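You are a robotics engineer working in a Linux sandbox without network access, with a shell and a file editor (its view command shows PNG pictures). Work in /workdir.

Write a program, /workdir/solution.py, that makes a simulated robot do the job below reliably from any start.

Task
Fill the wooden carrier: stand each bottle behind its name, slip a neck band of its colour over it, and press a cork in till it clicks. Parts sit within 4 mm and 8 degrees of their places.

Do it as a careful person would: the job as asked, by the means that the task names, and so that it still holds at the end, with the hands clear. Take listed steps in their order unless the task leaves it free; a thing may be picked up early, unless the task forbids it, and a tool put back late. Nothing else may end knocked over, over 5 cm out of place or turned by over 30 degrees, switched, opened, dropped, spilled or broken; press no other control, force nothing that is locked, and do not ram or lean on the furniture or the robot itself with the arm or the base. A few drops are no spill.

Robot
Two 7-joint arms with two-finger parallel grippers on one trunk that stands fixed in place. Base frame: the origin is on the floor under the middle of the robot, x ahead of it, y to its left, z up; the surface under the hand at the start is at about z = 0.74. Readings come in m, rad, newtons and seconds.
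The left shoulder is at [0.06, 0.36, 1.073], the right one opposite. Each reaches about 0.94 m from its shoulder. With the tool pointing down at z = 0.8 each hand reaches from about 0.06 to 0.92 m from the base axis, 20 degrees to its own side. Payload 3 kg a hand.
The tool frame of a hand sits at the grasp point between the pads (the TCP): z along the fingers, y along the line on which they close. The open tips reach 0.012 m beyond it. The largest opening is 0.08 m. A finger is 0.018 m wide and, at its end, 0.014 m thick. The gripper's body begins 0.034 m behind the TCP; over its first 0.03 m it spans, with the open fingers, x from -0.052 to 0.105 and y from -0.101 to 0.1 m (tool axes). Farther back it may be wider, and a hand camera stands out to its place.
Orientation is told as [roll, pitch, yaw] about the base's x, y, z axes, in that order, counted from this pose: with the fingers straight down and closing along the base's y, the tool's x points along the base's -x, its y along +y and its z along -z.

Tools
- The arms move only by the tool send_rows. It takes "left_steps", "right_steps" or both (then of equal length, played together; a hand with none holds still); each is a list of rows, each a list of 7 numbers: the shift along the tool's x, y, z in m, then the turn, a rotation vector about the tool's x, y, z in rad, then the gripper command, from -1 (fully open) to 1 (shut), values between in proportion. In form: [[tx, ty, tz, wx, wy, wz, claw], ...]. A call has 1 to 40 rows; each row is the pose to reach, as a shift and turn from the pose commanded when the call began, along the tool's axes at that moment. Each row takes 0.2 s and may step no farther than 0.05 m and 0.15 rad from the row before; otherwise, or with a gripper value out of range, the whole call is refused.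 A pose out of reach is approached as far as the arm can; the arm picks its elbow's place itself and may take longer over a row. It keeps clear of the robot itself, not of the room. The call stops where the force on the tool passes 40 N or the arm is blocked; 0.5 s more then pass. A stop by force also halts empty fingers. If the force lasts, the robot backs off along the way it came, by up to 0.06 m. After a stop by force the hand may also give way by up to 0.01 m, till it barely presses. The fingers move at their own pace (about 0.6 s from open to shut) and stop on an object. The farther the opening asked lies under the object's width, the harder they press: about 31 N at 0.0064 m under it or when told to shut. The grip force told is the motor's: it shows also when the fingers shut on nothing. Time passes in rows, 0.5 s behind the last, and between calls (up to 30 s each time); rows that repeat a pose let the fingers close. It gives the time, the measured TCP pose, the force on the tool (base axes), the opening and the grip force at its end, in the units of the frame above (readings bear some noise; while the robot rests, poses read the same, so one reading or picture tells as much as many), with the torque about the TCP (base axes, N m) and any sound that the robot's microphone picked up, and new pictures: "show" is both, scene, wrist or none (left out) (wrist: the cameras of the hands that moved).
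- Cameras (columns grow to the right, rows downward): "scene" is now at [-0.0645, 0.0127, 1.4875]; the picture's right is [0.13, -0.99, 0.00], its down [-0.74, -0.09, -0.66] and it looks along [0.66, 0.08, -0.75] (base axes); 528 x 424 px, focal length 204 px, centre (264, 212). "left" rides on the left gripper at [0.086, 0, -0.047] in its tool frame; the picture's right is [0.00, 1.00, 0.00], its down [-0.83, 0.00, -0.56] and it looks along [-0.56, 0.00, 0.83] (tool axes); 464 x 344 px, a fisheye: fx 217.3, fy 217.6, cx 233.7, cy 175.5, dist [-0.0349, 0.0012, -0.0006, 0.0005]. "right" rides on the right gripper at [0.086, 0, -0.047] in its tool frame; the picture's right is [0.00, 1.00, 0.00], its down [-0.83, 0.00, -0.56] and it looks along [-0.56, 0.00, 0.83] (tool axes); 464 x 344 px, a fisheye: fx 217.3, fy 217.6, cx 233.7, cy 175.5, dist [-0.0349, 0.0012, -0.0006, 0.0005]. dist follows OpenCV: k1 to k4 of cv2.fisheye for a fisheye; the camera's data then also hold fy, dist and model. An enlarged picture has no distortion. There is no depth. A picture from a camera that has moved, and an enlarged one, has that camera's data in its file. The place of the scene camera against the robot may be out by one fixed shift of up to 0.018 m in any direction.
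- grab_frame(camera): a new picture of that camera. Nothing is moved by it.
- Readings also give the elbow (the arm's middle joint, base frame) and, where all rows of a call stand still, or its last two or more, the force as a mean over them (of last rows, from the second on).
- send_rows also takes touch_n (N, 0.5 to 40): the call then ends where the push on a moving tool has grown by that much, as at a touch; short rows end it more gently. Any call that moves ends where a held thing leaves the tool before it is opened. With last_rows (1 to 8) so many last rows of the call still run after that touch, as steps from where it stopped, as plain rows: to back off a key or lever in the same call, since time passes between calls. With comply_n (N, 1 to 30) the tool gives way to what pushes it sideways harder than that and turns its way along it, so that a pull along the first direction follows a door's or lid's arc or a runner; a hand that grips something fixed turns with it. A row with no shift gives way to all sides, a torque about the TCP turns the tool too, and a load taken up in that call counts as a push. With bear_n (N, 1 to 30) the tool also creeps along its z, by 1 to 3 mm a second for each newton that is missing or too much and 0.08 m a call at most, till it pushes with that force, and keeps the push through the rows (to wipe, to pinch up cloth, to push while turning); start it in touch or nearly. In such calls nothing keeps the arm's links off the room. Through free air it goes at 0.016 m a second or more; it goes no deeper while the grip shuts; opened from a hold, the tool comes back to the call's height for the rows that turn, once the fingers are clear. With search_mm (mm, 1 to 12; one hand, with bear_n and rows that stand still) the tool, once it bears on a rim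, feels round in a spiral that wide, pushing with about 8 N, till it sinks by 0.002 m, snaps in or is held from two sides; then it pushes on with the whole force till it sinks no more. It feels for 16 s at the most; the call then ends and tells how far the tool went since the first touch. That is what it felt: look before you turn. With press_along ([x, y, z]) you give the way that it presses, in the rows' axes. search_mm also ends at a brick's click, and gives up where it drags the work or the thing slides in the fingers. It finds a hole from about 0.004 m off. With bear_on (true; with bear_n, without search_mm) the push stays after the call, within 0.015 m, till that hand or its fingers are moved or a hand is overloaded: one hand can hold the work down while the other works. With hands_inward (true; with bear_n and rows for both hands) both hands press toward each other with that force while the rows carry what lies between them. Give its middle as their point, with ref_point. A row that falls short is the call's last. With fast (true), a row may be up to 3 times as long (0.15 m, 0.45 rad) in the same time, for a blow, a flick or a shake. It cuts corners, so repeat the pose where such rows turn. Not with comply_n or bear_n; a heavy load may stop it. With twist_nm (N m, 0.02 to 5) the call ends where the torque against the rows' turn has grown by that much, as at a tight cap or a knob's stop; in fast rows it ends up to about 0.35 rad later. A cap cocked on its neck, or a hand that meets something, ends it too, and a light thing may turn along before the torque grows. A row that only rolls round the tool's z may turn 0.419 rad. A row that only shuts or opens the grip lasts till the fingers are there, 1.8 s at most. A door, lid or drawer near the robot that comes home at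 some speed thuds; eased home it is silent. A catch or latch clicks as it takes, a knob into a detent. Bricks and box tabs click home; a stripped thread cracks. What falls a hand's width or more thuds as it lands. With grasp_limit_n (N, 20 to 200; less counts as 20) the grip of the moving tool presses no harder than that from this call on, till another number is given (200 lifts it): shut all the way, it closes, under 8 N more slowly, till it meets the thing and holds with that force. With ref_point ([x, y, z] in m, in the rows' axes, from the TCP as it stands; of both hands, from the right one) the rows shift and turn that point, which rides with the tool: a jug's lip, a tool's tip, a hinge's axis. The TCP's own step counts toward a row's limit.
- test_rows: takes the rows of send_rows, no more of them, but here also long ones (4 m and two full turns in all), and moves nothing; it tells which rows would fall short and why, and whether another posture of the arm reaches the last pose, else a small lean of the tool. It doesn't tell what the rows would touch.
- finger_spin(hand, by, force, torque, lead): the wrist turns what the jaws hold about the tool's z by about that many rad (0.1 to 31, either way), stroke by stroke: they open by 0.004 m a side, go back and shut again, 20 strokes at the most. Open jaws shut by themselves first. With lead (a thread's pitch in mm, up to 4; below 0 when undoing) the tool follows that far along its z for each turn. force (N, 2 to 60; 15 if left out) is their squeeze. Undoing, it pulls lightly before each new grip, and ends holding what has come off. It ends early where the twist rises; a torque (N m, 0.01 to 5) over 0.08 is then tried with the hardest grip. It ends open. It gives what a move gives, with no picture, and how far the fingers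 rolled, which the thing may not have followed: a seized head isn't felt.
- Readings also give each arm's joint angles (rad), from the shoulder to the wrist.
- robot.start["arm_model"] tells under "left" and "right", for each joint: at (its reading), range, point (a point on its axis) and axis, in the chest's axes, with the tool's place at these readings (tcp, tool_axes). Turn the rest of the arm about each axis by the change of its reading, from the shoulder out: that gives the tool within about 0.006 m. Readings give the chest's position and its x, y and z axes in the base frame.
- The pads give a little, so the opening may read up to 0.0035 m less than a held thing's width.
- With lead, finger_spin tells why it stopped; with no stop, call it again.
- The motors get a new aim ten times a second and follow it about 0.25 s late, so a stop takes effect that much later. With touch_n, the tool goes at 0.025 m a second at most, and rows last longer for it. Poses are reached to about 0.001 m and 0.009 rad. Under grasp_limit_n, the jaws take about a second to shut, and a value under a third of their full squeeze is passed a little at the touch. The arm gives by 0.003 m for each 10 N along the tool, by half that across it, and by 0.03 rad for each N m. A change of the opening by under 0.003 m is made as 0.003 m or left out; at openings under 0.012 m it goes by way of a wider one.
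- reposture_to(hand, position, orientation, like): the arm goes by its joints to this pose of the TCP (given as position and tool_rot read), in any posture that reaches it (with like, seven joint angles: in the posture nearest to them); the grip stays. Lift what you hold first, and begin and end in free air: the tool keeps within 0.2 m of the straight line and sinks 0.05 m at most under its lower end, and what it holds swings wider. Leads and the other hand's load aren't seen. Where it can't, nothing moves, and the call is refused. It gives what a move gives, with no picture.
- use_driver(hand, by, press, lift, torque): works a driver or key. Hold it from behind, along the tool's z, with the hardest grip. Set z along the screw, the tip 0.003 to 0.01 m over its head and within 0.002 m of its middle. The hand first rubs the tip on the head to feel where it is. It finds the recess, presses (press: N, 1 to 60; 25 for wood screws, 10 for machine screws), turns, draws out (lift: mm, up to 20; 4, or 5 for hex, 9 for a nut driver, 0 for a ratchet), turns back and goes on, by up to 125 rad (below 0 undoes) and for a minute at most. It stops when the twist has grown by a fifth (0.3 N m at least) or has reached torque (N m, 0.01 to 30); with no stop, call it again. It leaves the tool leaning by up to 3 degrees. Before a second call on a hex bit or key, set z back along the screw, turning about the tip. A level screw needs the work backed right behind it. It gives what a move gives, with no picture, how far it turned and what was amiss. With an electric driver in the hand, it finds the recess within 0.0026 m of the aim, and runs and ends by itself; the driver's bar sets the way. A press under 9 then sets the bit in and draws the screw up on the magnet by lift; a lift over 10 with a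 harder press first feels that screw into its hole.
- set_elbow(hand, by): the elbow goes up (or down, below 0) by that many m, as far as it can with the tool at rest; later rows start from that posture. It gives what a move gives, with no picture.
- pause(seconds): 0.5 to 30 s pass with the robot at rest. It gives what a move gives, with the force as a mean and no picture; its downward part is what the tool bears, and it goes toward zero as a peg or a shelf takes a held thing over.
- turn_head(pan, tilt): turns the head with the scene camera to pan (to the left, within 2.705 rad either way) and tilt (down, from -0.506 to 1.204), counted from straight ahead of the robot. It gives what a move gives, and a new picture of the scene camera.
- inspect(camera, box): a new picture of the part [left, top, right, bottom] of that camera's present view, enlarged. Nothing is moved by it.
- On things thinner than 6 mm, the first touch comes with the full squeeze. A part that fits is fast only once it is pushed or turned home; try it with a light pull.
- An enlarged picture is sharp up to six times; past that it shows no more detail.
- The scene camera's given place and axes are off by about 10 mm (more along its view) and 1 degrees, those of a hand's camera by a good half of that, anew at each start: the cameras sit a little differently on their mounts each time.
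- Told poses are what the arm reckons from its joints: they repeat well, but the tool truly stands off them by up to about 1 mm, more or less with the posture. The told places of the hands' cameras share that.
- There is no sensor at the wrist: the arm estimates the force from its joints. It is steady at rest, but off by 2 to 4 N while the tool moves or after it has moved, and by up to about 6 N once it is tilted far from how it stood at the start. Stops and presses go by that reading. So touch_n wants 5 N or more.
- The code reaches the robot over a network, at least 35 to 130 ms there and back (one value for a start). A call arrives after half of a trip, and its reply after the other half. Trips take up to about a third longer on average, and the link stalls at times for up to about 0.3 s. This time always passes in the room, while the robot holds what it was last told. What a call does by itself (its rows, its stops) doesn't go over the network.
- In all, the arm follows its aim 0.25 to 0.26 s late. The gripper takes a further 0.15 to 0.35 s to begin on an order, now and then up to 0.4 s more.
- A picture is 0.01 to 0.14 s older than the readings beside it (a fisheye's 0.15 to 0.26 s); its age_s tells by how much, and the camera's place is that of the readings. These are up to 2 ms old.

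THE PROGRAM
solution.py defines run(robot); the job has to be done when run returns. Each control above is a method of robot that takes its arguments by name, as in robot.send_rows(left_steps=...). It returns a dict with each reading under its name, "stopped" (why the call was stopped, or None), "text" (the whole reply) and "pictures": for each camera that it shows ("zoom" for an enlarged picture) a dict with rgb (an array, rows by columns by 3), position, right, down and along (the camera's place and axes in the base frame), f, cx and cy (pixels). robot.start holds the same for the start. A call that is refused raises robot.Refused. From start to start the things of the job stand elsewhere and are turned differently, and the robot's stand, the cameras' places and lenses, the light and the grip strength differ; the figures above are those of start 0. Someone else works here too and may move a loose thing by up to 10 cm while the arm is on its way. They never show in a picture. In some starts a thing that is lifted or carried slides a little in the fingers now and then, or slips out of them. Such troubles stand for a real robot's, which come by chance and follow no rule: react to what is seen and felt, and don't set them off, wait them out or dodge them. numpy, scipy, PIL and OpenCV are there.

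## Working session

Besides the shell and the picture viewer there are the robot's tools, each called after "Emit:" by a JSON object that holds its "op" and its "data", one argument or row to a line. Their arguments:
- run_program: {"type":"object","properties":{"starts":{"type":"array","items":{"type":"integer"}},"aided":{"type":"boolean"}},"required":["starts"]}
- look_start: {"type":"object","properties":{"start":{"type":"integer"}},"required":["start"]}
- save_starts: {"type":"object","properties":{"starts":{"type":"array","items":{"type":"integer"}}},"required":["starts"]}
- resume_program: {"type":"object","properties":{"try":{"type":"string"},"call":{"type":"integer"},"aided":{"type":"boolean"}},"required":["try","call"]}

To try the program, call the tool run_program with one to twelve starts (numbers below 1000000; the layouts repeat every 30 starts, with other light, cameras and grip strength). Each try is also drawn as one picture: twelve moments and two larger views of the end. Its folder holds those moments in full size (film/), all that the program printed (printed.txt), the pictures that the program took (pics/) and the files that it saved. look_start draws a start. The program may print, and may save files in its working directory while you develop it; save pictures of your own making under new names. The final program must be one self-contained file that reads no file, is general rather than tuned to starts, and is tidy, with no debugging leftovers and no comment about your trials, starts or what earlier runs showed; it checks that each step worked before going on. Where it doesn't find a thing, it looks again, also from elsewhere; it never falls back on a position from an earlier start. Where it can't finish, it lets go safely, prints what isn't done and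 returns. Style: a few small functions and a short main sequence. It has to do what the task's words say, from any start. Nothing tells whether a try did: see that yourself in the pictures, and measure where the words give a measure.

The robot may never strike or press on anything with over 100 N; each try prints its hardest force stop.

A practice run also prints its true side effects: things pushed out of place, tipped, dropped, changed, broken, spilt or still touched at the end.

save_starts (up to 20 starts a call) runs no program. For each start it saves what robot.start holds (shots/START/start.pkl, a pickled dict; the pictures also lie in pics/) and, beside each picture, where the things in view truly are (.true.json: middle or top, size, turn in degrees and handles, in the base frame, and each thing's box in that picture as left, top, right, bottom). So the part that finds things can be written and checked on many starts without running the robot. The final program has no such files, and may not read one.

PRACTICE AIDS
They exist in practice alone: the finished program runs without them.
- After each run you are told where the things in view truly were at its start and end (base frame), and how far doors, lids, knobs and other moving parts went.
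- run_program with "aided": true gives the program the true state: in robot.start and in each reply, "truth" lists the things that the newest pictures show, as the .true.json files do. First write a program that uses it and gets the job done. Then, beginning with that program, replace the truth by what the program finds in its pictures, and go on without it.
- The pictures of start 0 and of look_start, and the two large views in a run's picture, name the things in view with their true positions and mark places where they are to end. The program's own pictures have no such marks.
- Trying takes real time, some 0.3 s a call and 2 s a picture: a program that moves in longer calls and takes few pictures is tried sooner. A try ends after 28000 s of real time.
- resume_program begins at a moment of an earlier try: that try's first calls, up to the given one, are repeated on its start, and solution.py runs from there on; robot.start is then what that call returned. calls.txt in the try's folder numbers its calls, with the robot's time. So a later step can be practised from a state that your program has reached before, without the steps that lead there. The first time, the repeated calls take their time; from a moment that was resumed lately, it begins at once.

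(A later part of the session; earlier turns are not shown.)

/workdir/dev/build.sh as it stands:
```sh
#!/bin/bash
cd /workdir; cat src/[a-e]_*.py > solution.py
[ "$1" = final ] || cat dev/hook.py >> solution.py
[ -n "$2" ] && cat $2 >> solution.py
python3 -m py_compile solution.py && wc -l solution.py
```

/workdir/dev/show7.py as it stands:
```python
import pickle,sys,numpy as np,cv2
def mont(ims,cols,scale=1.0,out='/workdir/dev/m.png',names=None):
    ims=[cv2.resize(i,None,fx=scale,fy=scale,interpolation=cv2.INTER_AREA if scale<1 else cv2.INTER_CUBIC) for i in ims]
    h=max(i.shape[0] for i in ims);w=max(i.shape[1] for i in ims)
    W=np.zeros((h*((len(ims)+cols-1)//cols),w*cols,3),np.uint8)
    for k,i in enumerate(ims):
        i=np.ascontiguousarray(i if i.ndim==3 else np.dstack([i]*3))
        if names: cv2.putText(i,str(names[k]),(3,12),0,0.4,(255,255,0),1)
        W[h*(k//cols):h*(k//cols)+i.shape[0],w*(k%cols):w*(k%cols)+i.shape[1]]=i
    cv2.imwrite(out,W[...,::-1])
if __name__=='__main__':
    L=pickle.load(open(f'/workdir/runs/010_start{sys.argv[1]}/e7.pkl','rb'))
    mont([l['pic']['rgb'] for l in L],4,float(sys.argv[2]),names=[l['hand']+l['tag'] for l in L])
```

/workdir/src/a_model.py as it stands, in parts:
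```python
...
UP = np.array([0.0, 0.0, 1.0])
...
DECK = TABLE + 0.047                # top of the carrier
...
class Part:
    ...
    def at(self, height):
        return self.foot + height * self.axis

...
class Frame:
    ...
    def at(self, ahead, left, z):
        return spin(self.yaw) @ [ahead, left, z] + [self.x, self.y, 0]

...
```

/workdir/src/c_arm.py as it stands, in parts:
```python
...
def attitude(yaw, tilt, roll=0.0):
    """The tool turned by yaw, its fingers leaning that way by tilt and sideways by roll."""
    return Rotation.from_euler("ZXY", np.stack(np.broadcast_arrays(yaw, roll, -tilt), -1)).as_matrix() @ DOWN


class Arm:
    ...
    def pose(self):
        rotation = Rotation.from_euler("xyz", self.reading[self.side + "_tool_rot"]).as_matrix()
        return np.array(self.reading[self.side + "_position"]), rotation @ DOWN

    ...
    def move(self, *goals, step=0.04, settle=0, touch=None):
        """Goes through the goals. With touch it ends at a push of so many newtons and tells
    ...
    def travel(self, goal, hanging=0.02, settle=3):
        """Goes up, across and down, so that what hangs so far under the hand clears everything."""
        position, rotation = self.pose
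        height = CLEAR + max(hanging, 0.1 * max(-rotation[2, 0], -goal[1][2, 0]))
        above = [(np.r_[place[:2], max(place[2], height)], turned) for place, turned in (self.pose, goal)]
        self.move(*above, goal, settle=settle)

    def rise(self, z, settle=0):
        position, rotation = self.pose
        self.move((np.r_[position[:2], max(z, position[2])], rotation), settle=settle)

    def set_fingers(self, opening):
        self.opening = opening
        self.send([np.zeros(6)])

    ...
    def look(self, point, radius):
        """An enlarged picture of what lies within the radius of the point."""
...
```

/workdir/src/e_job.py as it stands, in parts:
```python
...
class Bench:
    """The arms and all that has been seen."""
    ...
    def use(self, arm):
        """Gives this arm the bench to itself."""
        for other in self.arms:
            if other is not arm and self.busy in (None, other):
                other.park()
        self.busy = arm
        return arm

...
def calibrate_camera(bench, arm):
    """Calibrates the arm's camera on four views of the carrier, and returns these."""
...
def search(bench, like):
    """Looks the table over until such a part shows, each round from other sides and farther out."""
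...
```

View /workdir/runs/018_start11/film.png

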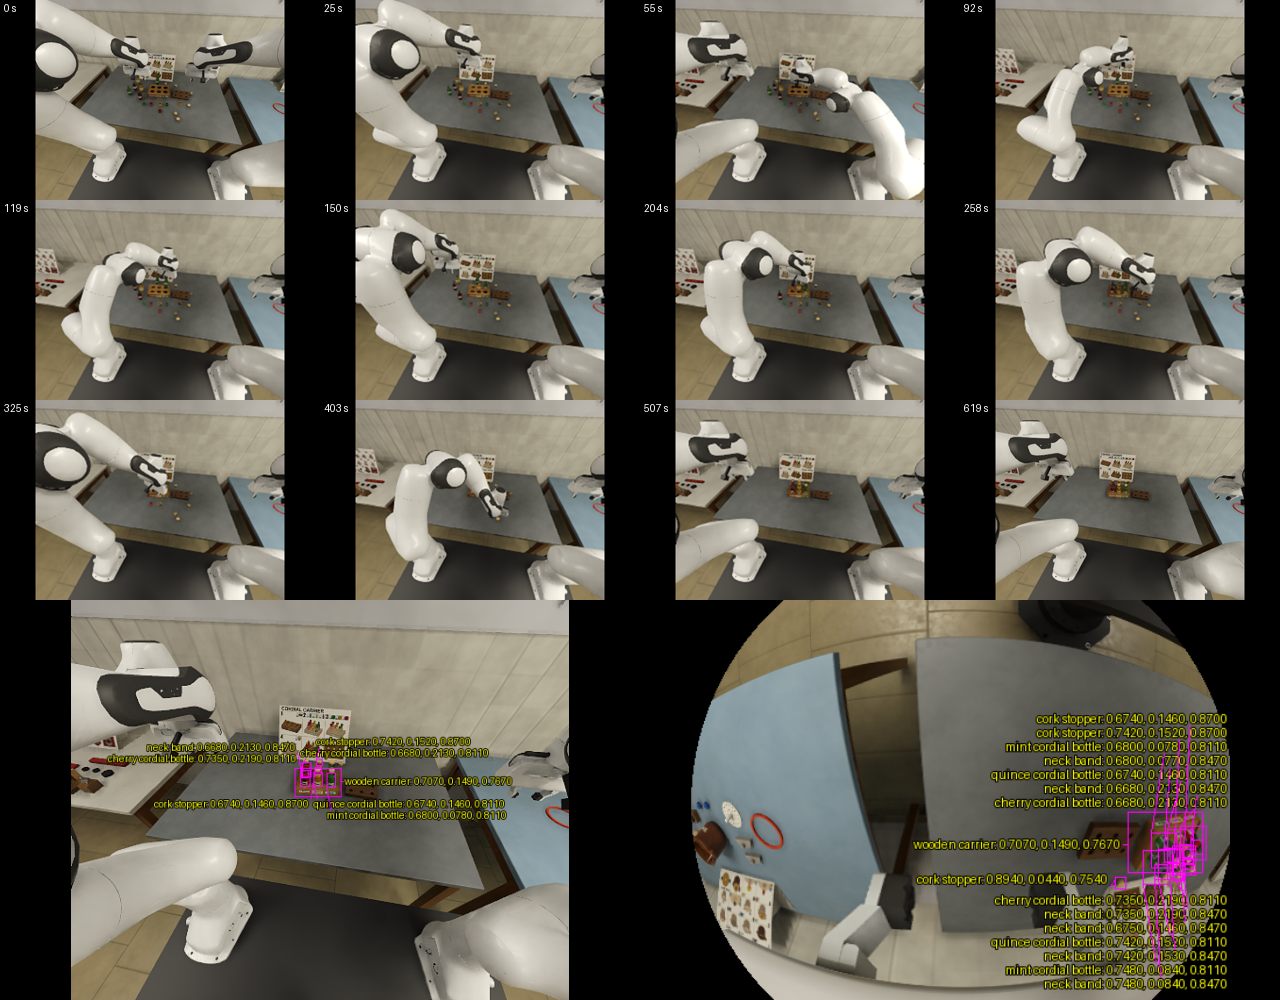

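```bash
cd /workdir && for s in 4 9 11 0; do echo "== $s"; grep -E "SETBACK|LOWERED|NOT|END" runs/018_start$s/log.txt | cut -c1-110 | awk '{printf "%s | ", $0} NR%2==0{print ""}'; echo; done
```

```text
== 4
 105.1 LOWERED bottle over seat -0.0 off [0.7, -0.5] |  127.7 LOWERED bottle over seat 0.5 off [1.0, 0.6] | 
 149.5 LOWERED bottle over seat -0.2 off [-0.3, -0.2] |  171.6 LOWERED bottle over seat 0.0 off [0.1, 0.8] | 
 193.1 LOWERED bottle over seat 0.0 off [0.7, 0.6] |  213.9 LOWERED bottle over seat -0.5 off [0.4, -0.6] | 
 236.5 LOWERED band over seat 0.4 off [0.4, -0.5] |  258.5 LOWERED band over seat 0.1 off [0.9, -0.4] | 
 280.4 LOWERED band over seat 0.2 off [0.9, 0.2] |  304.5 LOWERED band over seat -0.0 off [-0.2, 0.2] | 
 326.0 LOWERED band over seat 0.0 off [0.2, -0.1] |  347.8 LOWERED band over seat -0.3 off [0.3, -0.2] | 
 371.4 LOWERED cork over seat 1.1 off [-0.1, -0.4] |  399.3 LOWERED cork over seat 1.4 off [0.3, -0.4] | 
 431.4 LOWERED cork over seat 15.5 off [0.1, 0.8] |  435.9 LOWERED cork over seat 1.7 off [-0.2, -1.0] | 
 472.1 LOWERED cork over seat 0.6 off [-0.5, 0.0] |  499.0 LOWERED cork over seat 1.2 off [0.8, -0.0] | 
 534.2 LOWERED cork over seat 1.2 off [0.4, -0.2] |  546.9 END cpu 26.9 | 

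== 9
 106.8 LOWERED bottle over seat 0.0 off [0.3, 0.5] |  136.4 LOWERED bottle over seat -0.2 off [0.9, -0.6] | 
 158.8 LOWERED bottle over seat 0.0 off [1.3, -0.1] |  181.6 LOWERED bottle over seat 0.1 off [0.2, 0.5] | 
 204.3 LOWERED bottle over seat 0.1 off [1.0, 0.3] |  227.0 LOWERED bottle over seat 0.0 off [0.7, -0.9] | 
 249.9 LOWERED band over seat 0.3 off [0.8, 0.4] |  272.8 LOWERED band over seat -0.6 off [0.7, 0.1] | 
 295.6 LOWERED band over seat -0.3 off [-0.6, -0.6] |  317.9 LOWERED band over seat 0.1 off [0.6, -0.1] | 
 341.5 LOWERED band over seat 0.0 off [-0.1, -0.6] |  364.1 LOWERED band over seat 0.0 off [-0.3, -0.2] | 
 386.7 LOWERED cork over seat 1.2 off [0.2, -0.8] |  416.8 LOWERED cork over seat 1.3 off [0.4, -0.3] | 
 444.7 LOWERED cork over seat 0.6 off [0.1, 0.0] |  478.2 LOWERED cork over seat 1.3 off [0.3, 0.1] | 
 518.1 LOWERED cork over seat 1.5 off [0.3, 0.3] |  555.3 SETBACK the carrier is not where it was | 
 565.9 LOWERED cork over seat -114.9 off [-0.0, 0.7] |  591.8 LOWERED cork over seat 1.1 off [0.1, -0.1] | 
 604.9 END cpu 29.5 | 
== 11
  95.7 SETBACK the cork is not where it was |  122.2 LOWERED bottle over seat 0.4 off [0.7, 0.3] | 
 143.6 LOWERED bottle over seat -0.1 off [1.0, -0.5] |  165.5 LOWERED bottle over seat 0.2 off [0.3, -0.1] | 
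 185.9 LOWERED bottle over seat 0.3 off [0.4, 0.7] |  207.9 LOWERED bottle over seat 0.2 off [1.3, 0.4] | 
 229.6 LOWERED bottle over seat 2.0 off [0.1, -0.3] |  251.4 LOWERED band over seat 0.2 off [-0.2, 0.5] | 
 273.8 LOWERED band over seat 0.3 off [0.2, -0.4] |  296.7 LOWERED band over seat -0.2 off [0.8, 0.0] | 
 318.4 LOWERED band over seat -0.2 off [0.1, -1.0] |  340.2 LOWERED band over seat -0.1 off [-0.1, 0.1] | 
 361.3 LOWERED band over seat 0.0 off [0.3, -0.4] |  383.8 LOWERED cork over seat 0.8 off [0.4, -0.2] | 
 412.4 LOWERED cork over seat 1.3 off [0.5, -0.5] |  442.2 LOWERED cork over seat 1.2 off [0.4, -0.7] | 
 475.4 LOWERED cork over seat 1.4 off [0.1, 0.2] |  498.0 SETBACK the cork is not where it was | 
 557.1 SETBACK the carrier is not to be seen |  566.9 LOWERED cork over seat -114.7 off [0.6, 0.1] | 
 590.7 LOWERED cork over seat 1.5 off [0.6, 0.1] |  600.0 SETBACK no hand can get at the part | 
 602.3 SETBACK no hand can get at the part |  604.0 SETBACK no hand can get at the part | 
 605.6 SETBACK no hand can get at the part |  607.3 SETBACK no hand can get at the part | 
 608.9 SETBACK no hand can get at the part |  610.6 SETBACK no hand can get at the part | 
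 612.2 SETBACK no hand can get at the part |  618.9 END cpu 32.2 | 

== 0
 104.6 LOWERED bottle over seat -0.1 off [0.1, 0.1] |  126.8 LOWERED bottle over seat -0.0 off [0.6, 0.4] | 
 148.8 LOWERED bottle over seat 0.2 off [0.9, 0.6] |  171.7 LOWERED bottle over seat -0.1 off [-0.3, 0.1] | 
 193.6 LOWERED bottle over seat 0.1 off [0.9, 0.9] |  218.0 LOWERED bottle over seat -0.1 off [-0.2, 0.2] | 
 240.1 LOWERED band over seat -0.3 off [-0.1, -0.1] |  262.2 LOWERED band over seat -0.5 off [0.2, -1.3] | 
 284.6 LOWERED band over seat -0.1 off [-0.8, -0.2] |  307.0 LOWERED band over seat 0.1 off [-0.2, -0.1] | 
 330.0 LOWERED band over seat 0.1 off [0.0, -1.0] |  351.4 LOWERED band over seat -0.3 off [0.1, 0.5] | 
 373.5 LOWERED cork over seat 0.9 off [0.2, 0.4] |  402.5 LOWERED cork over seat 1.2 off [0.3, 0.3] | 
 433.0 LOWERED cork over seat 0.7 off [0.6, -0.2] |  461.6 LOWERED cork over seat 0.8 off [0.5, -0.3] | 
 493.5 LOWERED cork over seat 14.4 off [0.1, -0.1] |  498.0 LOWERED cork over seat 1.1 off [0.1, 0.8] | 
 527.9 LOWERED cork over seat -114.5 off [0.9, -0.1] |  537.5 SETBACK the cork is not where it was | 
 543.5 SETBACK the cork is not where it was |  562.9 LOWERED cork over seat 1.5 off [-0.1, 0.8] | 
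 577.1 END cpu 28.3 | 
```

```bash
cd /workdir && grep -A24 "^ *[0-9.]* names" runs/018_start11/log.txt | cut -c1-130; grep -B9 -A3 "SETBACK the c" runs/018_start11/log.txt | cut -c1-170 | head -60; grep -A2 "plan.*cork" runs/018_start11/log.txt | grep plan | cut -c1-150 | tail -22
```

```text
  70.9 names {-1: 'green', 0: 'yellow', 1: 'red'}
  70.9    cork/cork foot[560.0, -164.4, 740.0] ax[0.0, 0.0, 1.0] s0.96
  70.9    band/red foot[460.5, 99.9, 740.0] ax[-0.0, 0.0, 1.0] s0.94
  70.9    band/yellow foot[541.7, 111.3, 740.0] ax[-0.0, 0.0, 1.0] s0.92
  70.9    band/yellow foot[587.6, -80.8, 740.0] ax[-0.0, -0.0, 1.0] s0.91
  70.9    band/red foot[528.2, 198.0, 740.0] ax[0.0, -0.0, 1.0] s0.89
  70.9    cork/cork foot[833.9, -24.9, 740.0] ax[0.0, -0.0, 1.0] s0.89
  70.9    band/green foot[517.9, 268.0, 740.0] ax[-0.0, -0.0, 1.0] s0.89
  70.9    cork/cork foot[850.1, 96.5, 740.0] ax[0.0, 0.0, 1.0] s0.85
  70.9    band/green foot[548.7, 47.1, 740.0] ax[0.0, -0.0, 1.0] s0.81
  70.9    cork/cork foot[391.3, -66.3, 740.0] ax[-0.0, -0.0, 1.0] s0.81
  70.9    cork/cork foot[739.0, -179.9, 746.6] ax[-3.8, -52.2, 0.4] s0.95
  70.9    cork/cork foot[444.6, -43.8, 740.0] ax[0.0, -0.0, 1.0] s0.79
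  70.9    bottle/red foot[581.0, 321.7, 740.0] ax[0.0, 0.0, 1.0] s0.78
  70.9    bottle/green foot[848.2, 194.3, 740.0] ax[0.0, -0.0, 1.0] s0.78
  70.9    bottle/yellow foot[696.3, 342.2, 740.0] ax[-0.0, -0.0, 1.0] s0.77
  70.9    bottle/green foot[625.0, 450.0, 740.0] ax[0.0, 0.0, 1.0] s0.76
  70.9    bottle/red foot[708.0, 420.1, 740.0] ax[0.0, -0.0, 1.0] s0.76
  70.9    bottle/yellow foot[820.6, 420.2, 740.0] ax[0.0, 0.0, 1.0] s0.74
  70.9 plan None cost 5.02 right cork/cork foot[560.0, -164.4, 740.0] ax[0.0, 0.0, 1.0] s0.96 tw1 tl-0 False
  70.9 plan None cost 5.02 right cork/cork foot[560.0, -164.4, 740.0] ax[0.0, 0.0, 1.0] s0.96 tw1 tl-0 False
  70.9 plan None cost 7.86 right cork/cork foot[833.9, -24.9, 740.0] ax[0.0, -0.0, 1.0] s0.89 tw44 tl33 False
  70.9 plan None cost 7.73 right cork/cork foot[833.9, -24.9, 740.0] ax[0.0, -0.0, 1.0] s0.89 tw149 tl-24 False
  70.9 plan None cost inf None None None False
  70.9 plan None cost 10.52 left cork/cork foot[850.1, 96.5, 740.0] ax[0.0, 0.0, 1.0] s0.85 tw-140 tl-21 False
  70.9 plan None cost 10.52 left cork/cork foot[850.1, 96.5, 740.0] ax[0.0, 0.0, 1.0] s0.85 tw-140 tl-21 False
  70.9 plan None cost 10.52 left cork/cork foot[850.1, 96.5, 740.0] ax[0.0, 0.0, 1.0] s0.85 tw-140 tl-21 False
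  85.2  #39 r park 13 [380.5, -470.3, 1120.6] tw19 tl-0 F [-0.5, -0.5, 1.5] w 0.08 
  92.1  #40 l visit 30 [836.3, 142.4, 971.1] tw-143 tl-5 F [-0.1, 2.7, -1.4] w 0.045 
  92.1  #41 look 18 ['visit', 'confirm']
  92.1 plan None cost 9.94 left cork/cork foot[851.5, 96.4, 740.0] ax[0.0, -0.0, 1.0] s0.92 tw-140 tl-21 False
  95.7  #42 l take 12 [848.9, 95.5, 809.8] tw-140 tl-21 F [0.4, -1.1, 1.0] w 0.045 
  95.7  #43 look 19 ['take', 'clear_cramped_corks']
  95.7 seen cork/cork foot[831.0, 113.6, 740.0] ax[0.0, 0.0, 1.0] s0.00
  95.7 SETBACK the cork is not where it was
  97.0  #44 l set_fingers 1 [848.9, 95.5, 809.8] tw-140 tl-21 F [0.6, -1.2, 1.0] w 0.049 
  98.2  #45 l rise 3 [848.7, 95.3, 925.3] tw-140 tl-21 F [1.4, -1.4, 0.2] w 0.049 
  98.2 plan None cost 5.18 left cork/cork foot[391.3, -66.3, 740.0] ax[-0.0, -0.0, 1.0] s0.81 tw30 tl-0 False
--
 480.4  #267 r set_fingers 1 [681.7, 79.2, 916.6] tw2 tl24 F [1.1, 0.2, 0.5] w 0.0 
 481.9  #268 r press 4 [676.5, 76.0, 901.8] tw2 tl24 F [0.8, -0.9, 1.2] w 0.0 
 484.0  #269 r press 13 [677.4, 77.1, 898.8] tw2 tl24 F [1.2, -0.5, 2.8] w 0.0 TOUCH heard: snap
 484.8  #270 r rise 1 [676.4, 77.1, 924.6] tw2 tl24 F [1.1, -0.8, 0.1] w 0.0 
 484.8 === BRING cork (-0.5, 0)
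 484.8 plan (-0.5, 0) cost 5.41 left cork/cork foot[851.5, 96.4, 740.0] ax[0.0, -0.0, 1.0] s0.92 tw-177 tl-18 True
 489.8  #271 r park 21 [381.7, -471.0, 1120.5] tw19 tl0 F [0.0, -0.6, 0.6] w 0.0 
 498.0  #272 l visit 36 [828.3, 107.9, 969.7] tw-177 tl-5 F [-1.6, 0.5, 0.4] w 0.0445 
 498.0  #273 look 100 ['visit', 'confirm']
 498.0 SETBACK the cork is not where it was
 499.1  #274 l set_fingers 1 [828.3, 107.9, 969.7] tw-177 tl-5 F [-1.7, 0.3, 0.5] w 0.0486 
 499.9  #275 l rise 1 [828.3, 108.0, 969.7] tw-177 tl-5 F [-1.5, 0.4, 0.4] w 0.0486 
 499.9 plan (-0.5, 0) cost 7.96 right cork/cork foot[739.0, -179.9, 746.6] ax[-3.8, -52.2, 0.4] s0.95 tw73 tl18 False
--
 547.1  #297 r visit 16 [494.8, 170.7, 1112.7] tw-0 tl0 F [-0.7, 0.5, 1.3] w 0.0281 
 547.1  #298 look 111 ['visit', 'find_carrier']
 547.1 locate wood [640.0, 142.0, 104.7] 0.27
 552.0  #299 r visit 18 [637.8, -235.7, 1112.9] tw0 tl-0 F [1.3, -0.3, 1.0] w 0.0281 
 552.0  #300 look 112 ['visit', 'find_carrier']
 552.0 locate wood [714.0, 10.0, 0.0] 0.05
 557.1  #301 r visit 19 [622.9, 142.5, 1112.6] tw-0 tl0 F [0.2, -0.4, 0.7] w 0.0281 
 557.1  #302 look 113 ['visit', 'find_carrier']
 557.1 locate wood [706.0, 150.0, 104.7] 0.19
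 557.1 SETBACK the carrier is not to be seen
 563.8  #303 r carry 27 [538.7, 141.8, 810.8] tw74 tl-41 F [0.5, 0.1, -0.4] w 0.0278 
 563.8  #304 look 114 ['measure_held', 'set_down']
 563.8 refine measure_held cork/cork foot[-16.8, 0.2, 25.3] ax[37.6, 0.0, -0.8] s0.86 d [1.0, -0.7, 0.3]
  70.9 plan None cost 10.52 left cork/cork foot[850.1, 96.5, 740.0] ax[0.0, 0.0, 1.0] s0.85 tw-140 tl-21 False
  92.1 plan None cost 9.94 left cork/cork foot[851.5, 96.4, 740.0] ax[0.0, -0.0, 1.0] s0.92 tw-140 tl-21 False
  98.2 plan None cost 5.18 left cork/cork foot[391.3, -66.3, 740.0] ax[-0.0, -0.0, 1.0] s0.81 tw30 tl-0 False
  98.2 plan None cost 5.18 left cork/cork foot[391.3, -66.3, 740.0] ax[-0.0, -0.0, 1.0] s0.81 tw30 tl-0 False
  98.2 plan None cost 7.48 right cork/cork foot[739.0, -179.9, 746.6] ax[-3.8, -52.2, 0.4] s0.95 tw73 tl18 False
  98.2 plan None cost 7.48 right cork/cork foot[739.0, -179.9, 746.6] ax[-3.8, -52.2, 0.4] s0.95 tw73 tl18 False
  98.2 plan None cost 5.13 left cork/cork foot[444.6, -43.8, 740.0] ax[0.0, -0.0, 1.0] s0.79 tw24 tl-0 False
  98.2 plan None cost 5.13 left cork/cork foot[444.6, -43.8, 740.0] ax[0.0, -0.0, 1.0] s0.79 tw24 tl-0 False
  98.2 plan (0.5, -1) cost 0.01 left bottle/green foot[625.0, 450.0, 740.0] ax[0.0, 0.0, 1.0] s0.76 tw-2 tl-0 True
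 364.1 plan (0.5, -1) cost 0.01 left cork/cork foot[560.0, -164.4, 740.0] ax[0.0, 0.0, 1.0] s0.96 tw1 tl-0 True
 368.3 plan (0.5, -1) cost 0.01 left cork/cork foot[561.0, -163.9, 740.0] ax[0.0, -0.0, 1.0] s0.97 tw1 tl-0 True
 392.7 plan (0.5, 0) cost 0.19 left cork/cork foot[445.4, -43.8, 740.0] ax[0.0, -0.0, 1.0] s0.95 tw24 tl-0 True
 397.4 plan (0.5, 0) cost 0.20 left cork/cork foot[445.4, -43.8, 740.0] ax[0.0, -0.0, 1.0] s0.97 tw24 tl-0 True
 421.6 plan (0.5, 1) cost 0.10 left cork/cork foot[392.3, -66.4, 740.0] ax[0.0, 0.0, 1.0] s0.97 tw-0 tl-0 True
 426.3 plan (0.5, 1) cost 0.10 left cork/cork foot[392.2, -66.3, 740.0] ax[0.0, -0.0, 1.0] s0.93 tw-0 tl-0 True
 451.2 plan (-0.5, -1) cost 3.79 right cork/cork foot[833.9, -24.9, 740.0] ax[0.0, -0.0, 1.0] s0.89 tw37 tl24 True
 460.9 plan (-0.5, -1) cost 2.97 right cork/cork foot[833.2, -25.4, 740.0] ax[0.0, 0.0, 1.0] s0.96 tw37 tl24 True
 484.8 plan (-0.5, 0) cost 5.41 left cork/cork foot[851.5, 96.4, 740.0] ax[0.0, -0.0, 1.0] s0.92 tw-177 tl-18 True
 499.9 plan (-0.5, 0) cost 7.96 right cork/cork foot[739.0, -179.9, 746.6] ax[-3.8, -52.2, 0.4] s0.95 tw73 tl18 False
 511.8 plan (-0.5, 0) cost 0.71 right cork/cork foot[737.2, -201.2, 740.0] ax[0.0, 0.0, 1.0] s0.75 tw69 tl6 True
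 570.9 plan (-0.5, 0) cost 0.35 right cork/cork foot[540.0, 140.0, 740.0] ax[0.0, 0.0, 1.0] s0.60 tw-1 tl6 True
 576.0 plan (-0.5, 0) cost 0.35 right cork/cork foot[535.4, 146.6, 740.0] ax[0.0, 0.0, 1.0] s0.96 tw-2 tl6 True
```

```bash
cd /workdir && cat dev/lib.py dev/v4.py dev/map.py dev/p2.py; grep -B6 -A1 "SETBACK the c" runs/018_start0/log.txt runs/018_start9/log.txt -h | cut -c1-170; grep -h track runs/018_*/log.txt | awk '{print $NF}' | tr '\n' ' '
```

```text
import sys,pickle,time,glob
sys.path.insert(0,'/workdir/dev')
from show7 import mont
for _f in sorted(glob.glob('/workdir/src/[a-e]_*.py')): exec(compile(open(_f).read(),_f,'exec'))
np.set_printoptions(suppress=True,linewidth=200,precision=4)
def draw(view,part,im,col=(0,255,255),text=True):
    pts=part_edges(view,part,0.001)[0]
    for u in view.pixels(pts): cv2.circle(im,tuple(np.round(u).astype(int).tolist()),0,col,-1)
    if text: cv2.putText(im,'%s%.2f'%(part.kind.name[:2],part.score),tuple(view.pixels(part.middle).astype(int).tolist()),0,.4,(255,255,255))
import json,os,re
KINDS={k.name:k for k in (BOTTLE,BAND,CORK)}
def part_of(t): return None if t is None else Part(KINDS[t[0]],*t[1:])
class FakeRobot: start=pickle.load(open('/workdir/shots/0/start.pkl','rb'))
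def bench_of(st):
    b=Bench(FakeRobot); f=lambda x:x and Frame(*x)
    b.carrier,b.rack,b.card=f(st['carrier']),f(st['rack']),f(st['card']); b.names=st['names']; b.loose=[part_of(t) for t in st['loose']]; b.home={(KINDS[k],s) for k,s in st['home']}
    b.busy=b.arms[0]; return b
def looks(run): return pickle.load(open(f'/workdir/runs/{run}/looks.pkl','rb'))
def view_of(l): return View(dict(l['pic'],rgb=cv2.imdecode(l['png'],1)),l['grey'],l['mount'])
def pp(p): return 'None' if p is None else '%s/%s %s ax%s s%.2f'%(p.kind.name,p.paint,(p.foot*1e3).round(1).tolist(),np.degrees(p.axis[:2]).round(1).tolist(),p.score)
def recal(L):
    for side in('left','right'):
        cal=[view_of(l) for l in L if l['side']==side and 'calibrate_camera'==l['who'][1]]
        m=calibrate(cal,Frame(*L[25]['state']['carrier']))[0]
        for l in L:
            if l['side']==side: l['mount']=m
    return L
from lib import *
# usage: run:idx ...
ims=[];names=[]
for a in sys.argv[3:]:
    run,idx=a.split(':'); L=looks(run)
    for i in map(int,idx.split(',')):
        l=L[i]; v=view_of(l); im=v.picture['rgb'].copy()
        if l['who'][0] in('visit','take'):
            for p in find_parts(v): draw(v,p,im)
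        ims.append(im); names.append('%s:%d %s'%(run,i,l['who'][0]))
mont(ims,int(sys.argv[1]),float(sys.argv[2]),names=names)
from lib import *
def chart(b,name,k=600):
    im=np.full((int(.75*k),int(1.05*k),3),90,np.uint8)
    px=lambda p:(int((0.55-p[1])*k),int((1.03-p[0])*k))
    def rect(f,a0,a1,h,col): cv2.fillConvexPoly(im,np.array([px(f.at(a,l,0)) for a,l in((a0,-h),(a1,-h),(a1,h),(a0,h))]),col)
    rect(b.carrier,-.078,.078,.118,(200,170,110)); rect(b.rack,-.0535,.0535,.0825,(130,90,50)); rect(b.card,0,.1,.21,(240,240,240))
    C=dict(red=(220,40,40),yellow=(230,220,30),green=(30,200,60),cork=(255,200,255))
    for p in b.loose: cv2.circle(im,px(p.middle),int(p.kind.radius*k),C[p.paint],2 if p.kind is BAND else -1)
    for s in(1,-1): cv2.circle(im,px((.06,.36*s)),int(.8*k),(0,0,0),1)
    cv2.putText(im,str(name),(5,20),0,.7,(255,255,0),2); cv2.rectangle(im,(0,0),im.shape[1::-1],(0,0,0)); return im
if __name__=='__main__':
    S=pickle.load(open('/workdir/dev/layouts.pkl','rb'))
    mont([chart(bench_of(S[s]),s,360) for s in range(20)],4)
from lib import *
S=pickle.load(open('/workdir/dev/layouts.pkl','rb'))
def d(p): return 'X' if p.arm is None else '%s%d/%d:%.1f%s'%(p.arm.side[0],np.degrees(p.arm.twist(*p.pose)),round(np.degrees(np.arcsin(-p.pose[1][2,0]))),p.cost,'' if p.direct else 'R')
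full=set(product((BOTTLE,BAND,CORK),SLOTS))
for s in map(int,sys.argv[1:]):
    b=bench_of(S[s]); t0=time.time(); out=[]
    for c in [p for p in b.loose if p.kind is CORK]:
        a,f=best_plan(b,[c],None),best_plan(b,[c],None,full)
        if f.cost>7.5:
            out.append('[%s card%.0f now %s full %s]'%((b.carrier.local(c.foot)[:2]*1e3).round(),-b.card.local(c.foot)[0]*1e3,d(a),d(f)))
        if f.cost>min(a.cost+1.5,9.5): b.loose.remove(c); b.loose.append(replace(c,foot=b.free_spot(c.foot),axis=UP))
    print(s,*out); out=[]
    for kind,slot in product((BOTTLE,BAND,CORK),SLOTS):
        K=known(b,b.seated(kind,slot))
        if not K: out.append('none'); continue
        p=best_plan(b,K,slot); out.append(d(p))
        if p.arm:
            b.busy=p.arm; b.loose.remove(p.part)
            if not p.direct: q=best_plan(b,[replace(p.part,foot=b.free_spot(p.part.foot),axis=UP)],slot); out[-1]+='>'+d(q)
        b.home.add((kind,slot))
    print('   ',*[o for o in out if 'R' in o or 'X' in o or o=='none' or float(o.split(':')[1])>2.5],round(time.time()-t0))
 534.0  #300 r visit 14 [517.9, -30.6, 970.2] tw2 tl-5 F [2.6, 1.0, 2.8] w 0.0453 
 534.0  #301 look 110 ['visit', 'confirm']
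 534.0 plan (-0.5, 1) cost 0.67 right cork/cork foot[568.7, 3.1, 740.0] ax[0.0, 0.0, 1.0] s0.97 tw2 tl12 True
 537.5  #302 r take 13 [569.0, 2.8, 803.0] tw2 tl12 F [1.5, -0.2, 1.9] w 0.0453 
 537.5  #303 look 111 ['take', 'bring']
 537.5 seen cork/cork foot[561.8, 8.6, 740.0] ax[0.0, 0.0, 1.0] s0.00
 537.5 SETBACK the cork is not where it was
 539.0  #304 r set_fingers 1 [569.0, 2.8, 803.1] tw2 tl12 F [1.3, -0.1, 1.9] w 0.0493 
 540.4  #305 r rise 4 [568.9, 3.4, 927.3] tw2 tl12 F [1.4, -0.6, 2.4] w 0.0493 
 540.4 plan (-0.5, 1) cost 0.67 right cork/cork foot[568.7, 3.1, 740.0] ax[0.0, 0.0, 1.0] s0.97 tw2 tl12 True
 543.5  #306 r visit 10 [516.0, -37.4, 969.3] tw2 tl-5 F [1.4, -0.5, 1.0] w 0.0453 
 543.5  #307 look 112 ['visit', 'confirm']
 543.5 SETBACK the cork is not where it was
 545.0  #308 r set_fingers 1 [516.0, -37.4, 969.2] tw2 tl-5 F [1.3, -0.6, 0.9] w 0.0493 
--
 552.0  #294 l visit 15 [495.6, 157.1, 1112.1] tw-0 tl-0 F [-0.9, -1.5, -2.2] w 0.0283 
 552.0  #295 look 108 ['visit', 'find_carrier']
 552.0 locate wood [644.0, 86.0, 17.5] 0.3
 555.3  #296 l visit 9 [545.4, 162.5, 1112.6] tw-0 tl-0 F [-0.5, -0.4, -2.8] w 0.0283 
 555.3  #297 look 109 ['visit', 'find_carrier']
 555.3 locate wood [646.0, 86.0, 34.9] 0.33
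 555.3 SETBACK the carrier is not where it was
 562.6  #298 l carry 29 [471.1, 158.1, 809.4] tw-86 tl-50 F [-1.8, -0.3, -0.8] w 0.0283 
0.84 0.84 0.71 0.54 0.46 0.46 0.44 0.55 0.64 0.61 0.73 0.64 0.5 0.55 0.63 0.67 0.69 0.6 0.58 0.5 0.84 0.83 0.77 0.64 0.59 0.45 0.58 0.63 0.64 0.76 0.66 0.52 0.49 0.61 0.6 0.5 0.53 0.32 0.27 0.48 0.83 0.83 0.69 0.5 0.59 0.46 0.63 0.55 0.61 0.71 0.47 0.41 0.54 0.56 0.64 0.57 0.58 0.72 0.7 0.53 0.42 0.42 0.88 0.83 0.76 0.67 0.49 0.48 0.55 0.53 0.6 0.74 0.59 0.43 0.54 0.54 0.53 0.48 0.66 0.6 0.22 0.55 
```

```bash
cd /workdir && cat > dev/sum.py <<'E'
import sys,re,glob,ast
for d in sorted(sum([glob.glob(f'/workdir/runs/{a}*') for a in sys.argv[1:]],[])):
    print('==',d.split('/')[-1])
    for l in open(d+'/log.txt'):
        l=l.rstrip()
        if 'refine measure_held' in l:
            dd=ast.literal_eval(l.split(' d ')[1]); s=float(re.search(r' s([\d.]+) d',l)[1])
            if max(map(abs,dd))>2.5 or s<0.6: print(l[:130])
        elif 'LOWERED' in l:
            z=float(l.split()[5])
            if abs(z)>2.5 and z>-50: print(l)
        elif 'refine is_home' in l:
            if float(re.search(r' s([\d.]+) d',l)[1])<0.6: print(l[:130])
        elif any(k in l for k in('SETBACK','Error','thud','fell','left the','END')): print(l[:200])
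E
python3 dev/sum.py 018 014 | cut -c1-140 | head -90
```

```text
== 014_start1
 246.6 LOWERED band over seat 32.7 off [0.2, -0.3]
 272.3 LOWERED band over seat 32.6 off [0.4, -0.6]
 329.0 LOWERED band over seat 32.2 off [0.1, 0.1]
 369.6 LOWERED band over seat 31.4 off [-0.1, -0.0]
 398.9 SETBACK the band is not where it was
 404.0 SETBACK the band is not where it was
 423.5 LOWERED band over seat 31.9 off [-0.0, -0.3]
 452.1 SETBACK the left arm was stopped on its way
 456.2 SETBACK the left arm was stopped on its way
 456.2 END cpu 24.1
== 014_start10
 233.4 LOWERED band over seat 32.5 off [0.4, -0.4]
 307.2 LOWERED band over seat 32.3 off [-0.1, 0.1]
 393.7 SETBACK the left arm was stopped on its way
 397.8 SETBACK the left arm was stopped on its way
 397.8 END cpu 24.4
== 014_start15
 364.6 LOWERED cork over seat 14.5 off [0.2, 0.2]
 384.7 SETBACK the left arm was stopped on its way
 388.7 SETBACK the left arm was stopped on its way
 388.7 END cpu 22.7
== 014_start17
 232.0 LOWERED band over seat 32.2 off [1.0, -0.8]
 348.2 LOWERED band over seat 32.4 off [0.3, 0.3]
 370.6 refine measure_held cork/cork foot[-3.1, -0.1, 26.8] ax[0.4, -0.1, -1.0] s0.75 d [-3.6, -0.1, 1.8]
 370.6 refine measure_held cork/cork foot[-1.5, -0.0, 26.0] ax[-1.3, -0.1, -1.0] s0.74 d [-4.8, -0.0, 2.0]
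 370.6 refine measure_held cork/cork foot[0.6, 0.1, 25.0] ax[-3.3, -0.1, -1.0] s0.66 d [-5.5, 0.1, 2.5]
 370.6 refine measure_held cork/cork foot[10.6, -1.0, 18.2] ax[-31.4, 0.0, -0.8] s0.31 d [0.2, -0.0, -0.4]
 370.6 refine measure_held cork/cork foot[-8.9, -0.1, 28.6] ax[9.7, 0.1, -1.0] s0.74 d [1.1, -0.1, 4.4]
 370.6 refine measure_held cork/cork foot[18.1, 0.1, 15.9] ax[-45.0, -0.0, -0.6] s0.39 d [1.3, 0.1, -1.2]
 370.6 refine measure_held cork/cork foot[-18.9, -0.0, 23.9] ax[40.1, 0.0, -0.7] s0.39 d [-4.9, -0.0, 1.9]
 374.6 LOWERED cork over seat 12.1 off [0.5, 0.0]
 386.7 SETBACK the left arm was stopped on its way
 390.7 SETBACK the left arm was stopped on its way
 390.7 END cpu 24.8
== 014_start2
 236.4 LOWERED band over seat 31.7 off [0.5, -1.3]
 276.6 LOWERED band over seat 32.5 off [0.2, -0.5]
 303.7 LOWERED band over seat 32.3 off [-0.3, -0.1]
 345.8 LOWERED band over seat 31.9 off [-0.5, -0.1]
 391.1 LOWERED band over seat 32.0 off [-0.1, 1.1]
 453.0 LOWERED cork over seat 14.7 off [1.0, -0.3]
 464.1 refine measure_held cork/cork foot[0.7, -0.3, 24.1] ax[-0.6, 0.0, -1.0] s0.52 d [0.2, -0.2, 0.1]
 464.1 refine measure_held cork/cork foot[-2.7, -0.4, 24.3] ax[6.6, 0.1, -1.0] s0.75 d [-3.2, -0.3, 0.3]
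 464.1 refine measure_held cork/cork foot[-1.2, -0.4, 23.8] ax[5.0, 0.0, -1.0] s0.76 d [-4.6, -0.2, 0.9]
 464.1 refine measure_held cork/cork foot[-2.3, -0.9, 24.5] ax[-4.0, -0.1, -1.0] s0.51 d [-8.4, 0.1, 3.2]
 464.1 refine measure_held cork/cork foot[14.5, -1.0, 16.0] ax[-36.0, -0.1, -0.8] s0.33 d [3.5, 0.0, -2.2]
 464.1 refine measure_held cork/cork foot[-8.9, -0.9, 26.1] ax[14.2, -0.1, -1.0] s0.87 d [2.2, 0.1, 4.4]
 464.1 refine measure_held cork/cork foot[15.3, -1.1, 16.1] ax[-43.8, 0.0, -0.6] s0.39 d [-1.6, -0.1, 0.2]
 464.1 refine measure_held cork/cork foot[-20.6, -0.1, 21.6] ax[42.0, 0.0, -0.7] s0.48 d [-5.0, 0.0, 2.8]
 468.6 LOWERED cork over seat 11.1 off [0.8, 0.6]
 489.6 LOWERED cork over seat 11.1 off [0.5, 0.2]
 521.0 LOWERED cork over seat 15.8 off [0.3, -0.3]
 529.4 SETBACK the left arm was stopped on its way
 533.4 refine measure_held cork/cork foot[3.4, -0.3, 25.2] ax[-7.2, -0.2, -1.0] s0.69 d [-3.2, -0.0, 0.8]
 533.4 refine measure_held cork/cork foot[4.9, 0.7, 24.4] ax[-8.9, -0.2, -1.0] s0.64 d [-4.3, 0.1, 1.8]
 533.4 refine measure_held cork/cork foot[13.8, 0.7, 19.3] ax[-36.2, -0.1, -0.8] s0.30 d [-0.4, 0.1, -0.4]
 533.4 refine measure_held cork/cork foot[-5.9, 0.3, 29.8] ax[0.7, 0.1, -1.0] s0.76 d [1.1, -0.4, 3.4]
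 533.4 refine measure_held cork/cork foot[22.5, 0.7, 15.3] ax[-49.1, -0.1, -0.5] s0.60 d [2.7, 0.1, -1.6]
 533.4 refine measure_held cork/cork foot[-14.0, 0.8, 26.3] ax[34.9, -0.1, -0.8] s0.31 d [-2.0, 0.1, 2.4]
 587.3 SETBACK the left arm was stopped on its way
 590.2 SETBACK the left arm was stopped on its way
 590.2 END cpu 27.8
== 014_start3
 340.2 LOWERED band over seat 30.8 off [-0.7, 0.2]
 382.7 LOWERED cork over seat 14.7 off [0.4, -0.0]
 401.4 refine measure_held cork/cork foot[3.0, 0.2, 24.9] ax[-7.4, 0.0, -1.0] s0.40 d [0.2, 0.0, 0.3]
 401.4 refine measure_held cork/cork foot[-0.7, 0.1, 25.1] ax[0.4, 0.1, -1.0] s0.73 d [-3.6, -0.1, 0.5]
 401.4 refine measure_held cork/cork foot[0.5, 0.2, 24.6] ax[-0.7, 0.1, -1.0] s0.74 d [-4.7, -0.0, 2.3]
 401.4 refine measure_held cork/cork foot[3.8, 0.4, 22.5] ax[-14.5, -0.1, -1.0] s0.38 d [-4.6, 0.2, 1.3]
 401.4 refine measure_held cork/cork foot[13.6, 1.2, 18.8] ax[-38.6, 0.0, -0.7] s0.41 d [-0.1, 0.1, -0.3]
 401.4 refine measure_held cork/cork foot[-7.7, -0.6, 27.9] ax[6.7, -0.1, -1.0] s0.81 d [0.9, 0.2, 3.2]
 401.4 refine measure_held cork/cork foot[-18.2, 0.3, 25.9] ax[35.0, 0.0, -0.8] s0.42 d [-5.1, 0.1, 2.7]
 405.7 LOWERED cork over seat 11.4 off [1.3, -0.1]
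 428.4 LOWERED cork over seat 11.2 off [-0.3, -0.5]
 447.3 SETBACK the cork does not go into its place
 464.1 SETBACK the cork is not where it was
 469.6 SETBACK the cork is not where it was
 491.2 SETBACK the left arm was stopped on its way
 495.2 SETBACK the left arm was stopped on its way
 495.2 END cpu 26.5
== 018_start0
 493.5 LOWERED cork over seat 14.4 off [0.1, -0.1]
 524.9 refine measure_held cork/cork foot[10.2, 0.6, 27.1] ax[-25.8, 0.0, -0.9] s0.36 d [-0.6, 0.6, -0.2]
 524.9 refine measure_held cork/cork foot[16.5, -1.7, 24.9] ax[-36.6, 0.0, -0.8] s0.38 d [2.0, 0.1, -2.4]
 524.9 refine measure_held cork/cork foot[8.2, -0.9, 27.0] ax[-22.3, 0.0, -0.9] s0.53 d [0.4, 0.0, -1.6]
 524.9 refine measure_held cork/cork foot[16.2, -1.9, 24.9] ax[-37.7, 0.0, -0.7] s0.39 d [-1.4, -0.0, -1.1]
 524.9 refine measure_held cork/cork foot[6.0, 1.3, 28.5] ax[-20.6, 0.0, -0.9] s0.70 d [0.5, 1.3, -2.6]
 524.9 refine measure_held cork/cork foot[24.3, -0.5, 21.6] ax[-49.5, 0.0, -0.5] s0.28 d [1.5, 0.4, -2.4]
```

```bash
cd /workdir && cat > dev/_e.py <<'E'
def _run(robot):
    b=Bench(robot); arm=b.use(b.arms[0]); calibrate_camera(b,arm); c=b.carrier
    R=attitude(c.yaw-np.pi/2,0); p=c.at(0,0,DECK-0.004)
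    arm.opening=0.036
    arm.travel((p+0.05*UP,R)); print('F0',arm.reading['left_ft_force'])
    print(arm.move((p,R),step=0.005,touch=7)); arm.set_fingers(0); print('w',arm.width,robot.pause(seconds=1)['left_ft_force'])
    print(arm.move((p+0.02*UP,R),step=0.002,touch=25),arm.pose[0],arm.width,robot.pause(seconds=1)['left_ft_force'])
    arm.look(p,0.15)
    print(arm.move((arm.pose[0]+[-0.015,0,0],R),step=0.002,touch=15),arm.pose[0],arm.width,arm.reading['left_ft_force'])
    print(arm.move((arm.pose[0]-0.03*UP,R),step=0.002,touch=8),arm.pose[0],arm.width,arm.reading['left_ft_force'])
    arm.set_fingers(0.036); arm.rise(0.95)
E
dev/build.sh dev dev/_e.py
```

```text
1127 solution.py
```

Emit:
{"op": "run_program", "data": {
  "starts": [7]
}}

```text
start 7: the program ran to its end; ended at 63 s after 32 calls; force stops 0; side effects: none; picture: runs/019_start7/film.png
truly, at the start (base frame, m): wooden carrier middle [0.745, 0.05, 0.767], turned -90.0 degrees; cherry cordial bottle middle [0.753, 0.299, 0.8], turned -70.0 degrees; neck band middle [0.542, -0.036, 0.748], turned -77.0 degrees; cherry cordial bottle middle [0.608, 0.218, 0.8], turned 152.0 degrees; neck band middle [0.586, 0.086, 0.748], turned -89.0 degrees; quince cordial bottle middle [0.92, 0.284, 0.8], turned 95.0 degrees; neck band middle [0.63, 0.023, 0.748], turned -100.0 degrees; quince cordial bottle middle [0.685, 0.229, 0.8], turned -87.0 degrees; neck band middle [0.612, -0.204, 0.748], turned -73.0 degrees; mint cordial bottle middle [0.632, 0.32, 0.8], turned -79.0 degrees; neck band middle [0.607, 0.15, 0.748], turned -101.0 degrees; mint cordial bottle middle [0.888, 0.124, 0.8], turned -85.0 degrees; neck band middle [0.571, 0.034, 0.748], turned -85.0 degrees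; cork stopper middle [0.87, 0.023, 0.754], turned -153.0 degrees; cork stopper middle [0.886, -0.251, 0.754], turned 128.0 degrees; cork stopper middle [0.546, -0.208, 0.754], turned 11.0 degrees
truly, at the end (base frame, m): wooden carrier middle [0.754, 0.032, 0.767], turned -91.0 degrees; cherry cordial bottle middle [0.753, 0.299, 0.8], turned -70.0 degrees; neck band middle [0.542, -0.036, 0.748], turned -77.0 degrees; cherry cordial bottle middle [0.608, 0.218, 0.8], turned 152.0 degrees; neck band middle [0.586, 0.086, 0.748], turned -89.0 degrees; quince cordial bottle middle [0.92, 0.284, 0.8], turned 95.0 degrees; neck band middle [0.63, 0.023, 0.748], turned -100.0 degrees; quince cordial bottle middle [0.685, 0.229, 0.8], turned -87.0 degrees; neck band middle [0.612, -0.204, 0.748], turned -73.0 degrees; mint cordial bottle middle [0.632, 0.32, 0.8], turned -79.0 degrees; neck band middle [0.607, 0.15, 0.748], turned -101.0 degrees; mint cordial bottle middle [0.888, 0.124, 0.8], turned -85.0 degrees; neck band middle [0.571, 0.034, 0.748], turned -85.0 degrees; cork stopper middle [0.87, 0.023, 0.754], turned -153.0 degrees; cork stopper middle [0.886, -0.251, 0.754], turned 128.0 degrees; cork stopper middle [0.546, -0.208, 0.754], turned 11.0 degrees
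F0 [0.4, 1.7, -1.1]
False
w 0.0217 [-0.3, 1.6, -1.5]
False [0.7686 0.0293 0.8027] 0.0217 [0.7, 0.2, -6.4]
False [0.7539 0.0295 0.8033] 0.0217 [0.5, 0.3, -4.2]
True [0.7539 0.03   0.7827] 0.0217 [0.4, 1.6, -4.9]
```

```bash
cd /workdir && cut -c1-190 runs/019_start7/log.txt | tail -42
```

```text
   3.2  #1 r park 13 [379.8, -469.5, 1120.3] tw19 tl-0 F [-0.1, -0.7, 0.9] w 0.0801 
   5.8  #2 l visit 10 [545.3, 162.9, 1112.5] tw0 tl-0 F [-0.1, 1.4, -1.3] w 0.0801 
   5.8  #3 look 0 ['visit', 'find_carrier']
   5.8 locate wood [746.0, 48.0, 0.0] 0.8
   9.9  #4 l visit 14 [686.7, 17.8, 962.5] tw56 tl0 F [0.1, 0.8, -0.6] w 0.0801 
   9.9  #5 look 1 ['visit', 'calibrate_camera']
  12.8  #6 l visit 11 [752.3, 51.2, 856.1] tw51 tl0 F [0.8, 0.8, -2.0] w 0.0801 
  12.8  #7 look 2 ['visit', 'calibrate_camera']
  18.1  #8 l visit 23 [748.1, 41.3, 855.6] tw-51 tl-0 F [1.8, 1.4, -0.7] w 0.0801 
  18.1  #9 look 3 ['visit', 'calibrate_camera']
  21.0  #10 l visit 11 [730.7, 111.8, 962.5] tw-56 tl-0 F [0.3, -0.7, -0.6] w 0.0801 
  21.0  #11 look 4 ['visit', 'calibrate_camera']
  21.0 calib [-4.2, -1.3, -0.1, -1.6, -3.7, -0.2] [749.4, 45.1, -4.0] 0.28
  24.7  #12 l visit 14 [593.6, 118.5, 1112.2] tw-0 tl0 F [0.4, -0.4, -0.6] w 0.0801 
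  24.7  #13 look 5 ['visit', 'find_carrier']
  24.7 locate wood [770.0, 28.0, 0.0] 0.79
  28.8  #14 l visit 13 [706.0, 10.3, 963.0] tw43 tl0 F [-0.6, 2.9, -1.7] w 0.0801 
  28.8  #15 look 6 ['visit', 'calibrate_camera']
  31.7  #16 l visit 11 [777.2, 29.5, 855.9] tw40 tl-0 F [0.3, 1.5, -0.9] w 0.0801 
  31.7  #17 look 7 ['visit', 'calibrate_camera']
  36.4  #18 l visit 20 [772.9, 21.4, 855.7] tw-40 tl-0 F [0.4, 0.2, -0.3] w 0.0801 
  36.4  #19 look 8 ['visit', 'calibrate_camera']
  39.3  #20 l visit 11 [742.7, 88.2, 963.1] tw-43 tl-0 F [-0.7, 2.1, -0.7] w 0.0801 
  39.3  #21 look 9 ['visit', 'calibrate_camera']
  39.3 calib [0.4, -3.1, -1.8, -0.1, -3.1, 0.4] [768.3, 29.5, -6.2] 0.97
  43.3  #22 l run 13 [767.9, 29.3, 833.4] tw-65 tl-0 F [0.4, 1.7, -1.1] w 0.0357 
  46.1  #23 l run 11 [767.9, 29.0, 783.0] tw-65 tl0 F [-0.3, 0.7, -2.8] w 0.0357 
  47.3  #24 l set_fingers 1 [767.9, 29.1, 782.7] tw-65 tl0 F [-0.5, 1.2, -1.9] w 0.0217 
  51.7  #25 l run 11 [768.6, 29.3, 802.7] tw-65 tl0 F [0.8, 0.6, -6.1] w 0.0217 
  51.7  #26 look 10 ['run', '<module>']
  55.5  #27 l run 8 [753.9, 29.5, 803.3] tw-65 tl0 F [0.5, 0.3, -4.2] w 0.0217 
  59.0  #28 l run 16 [753.9, 30.0, 782.7] tw-65 tl0 F [0.4, 1.6, -4.9] w 0.0217 TOUCH
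  61.0  #29 l set_fingers 1 [754.0, 30.0, 782.8] tw-65 tl0 F [0.3, 1.5, -0.9] w 0.0357 
  62.6  #30 l rise 5 [753.0, 29.3, 949.2] tw-65 tl-0 F [-0.9, 0.4, -0.9] w 0.0357 
  62.6 END cpu 2.0
```

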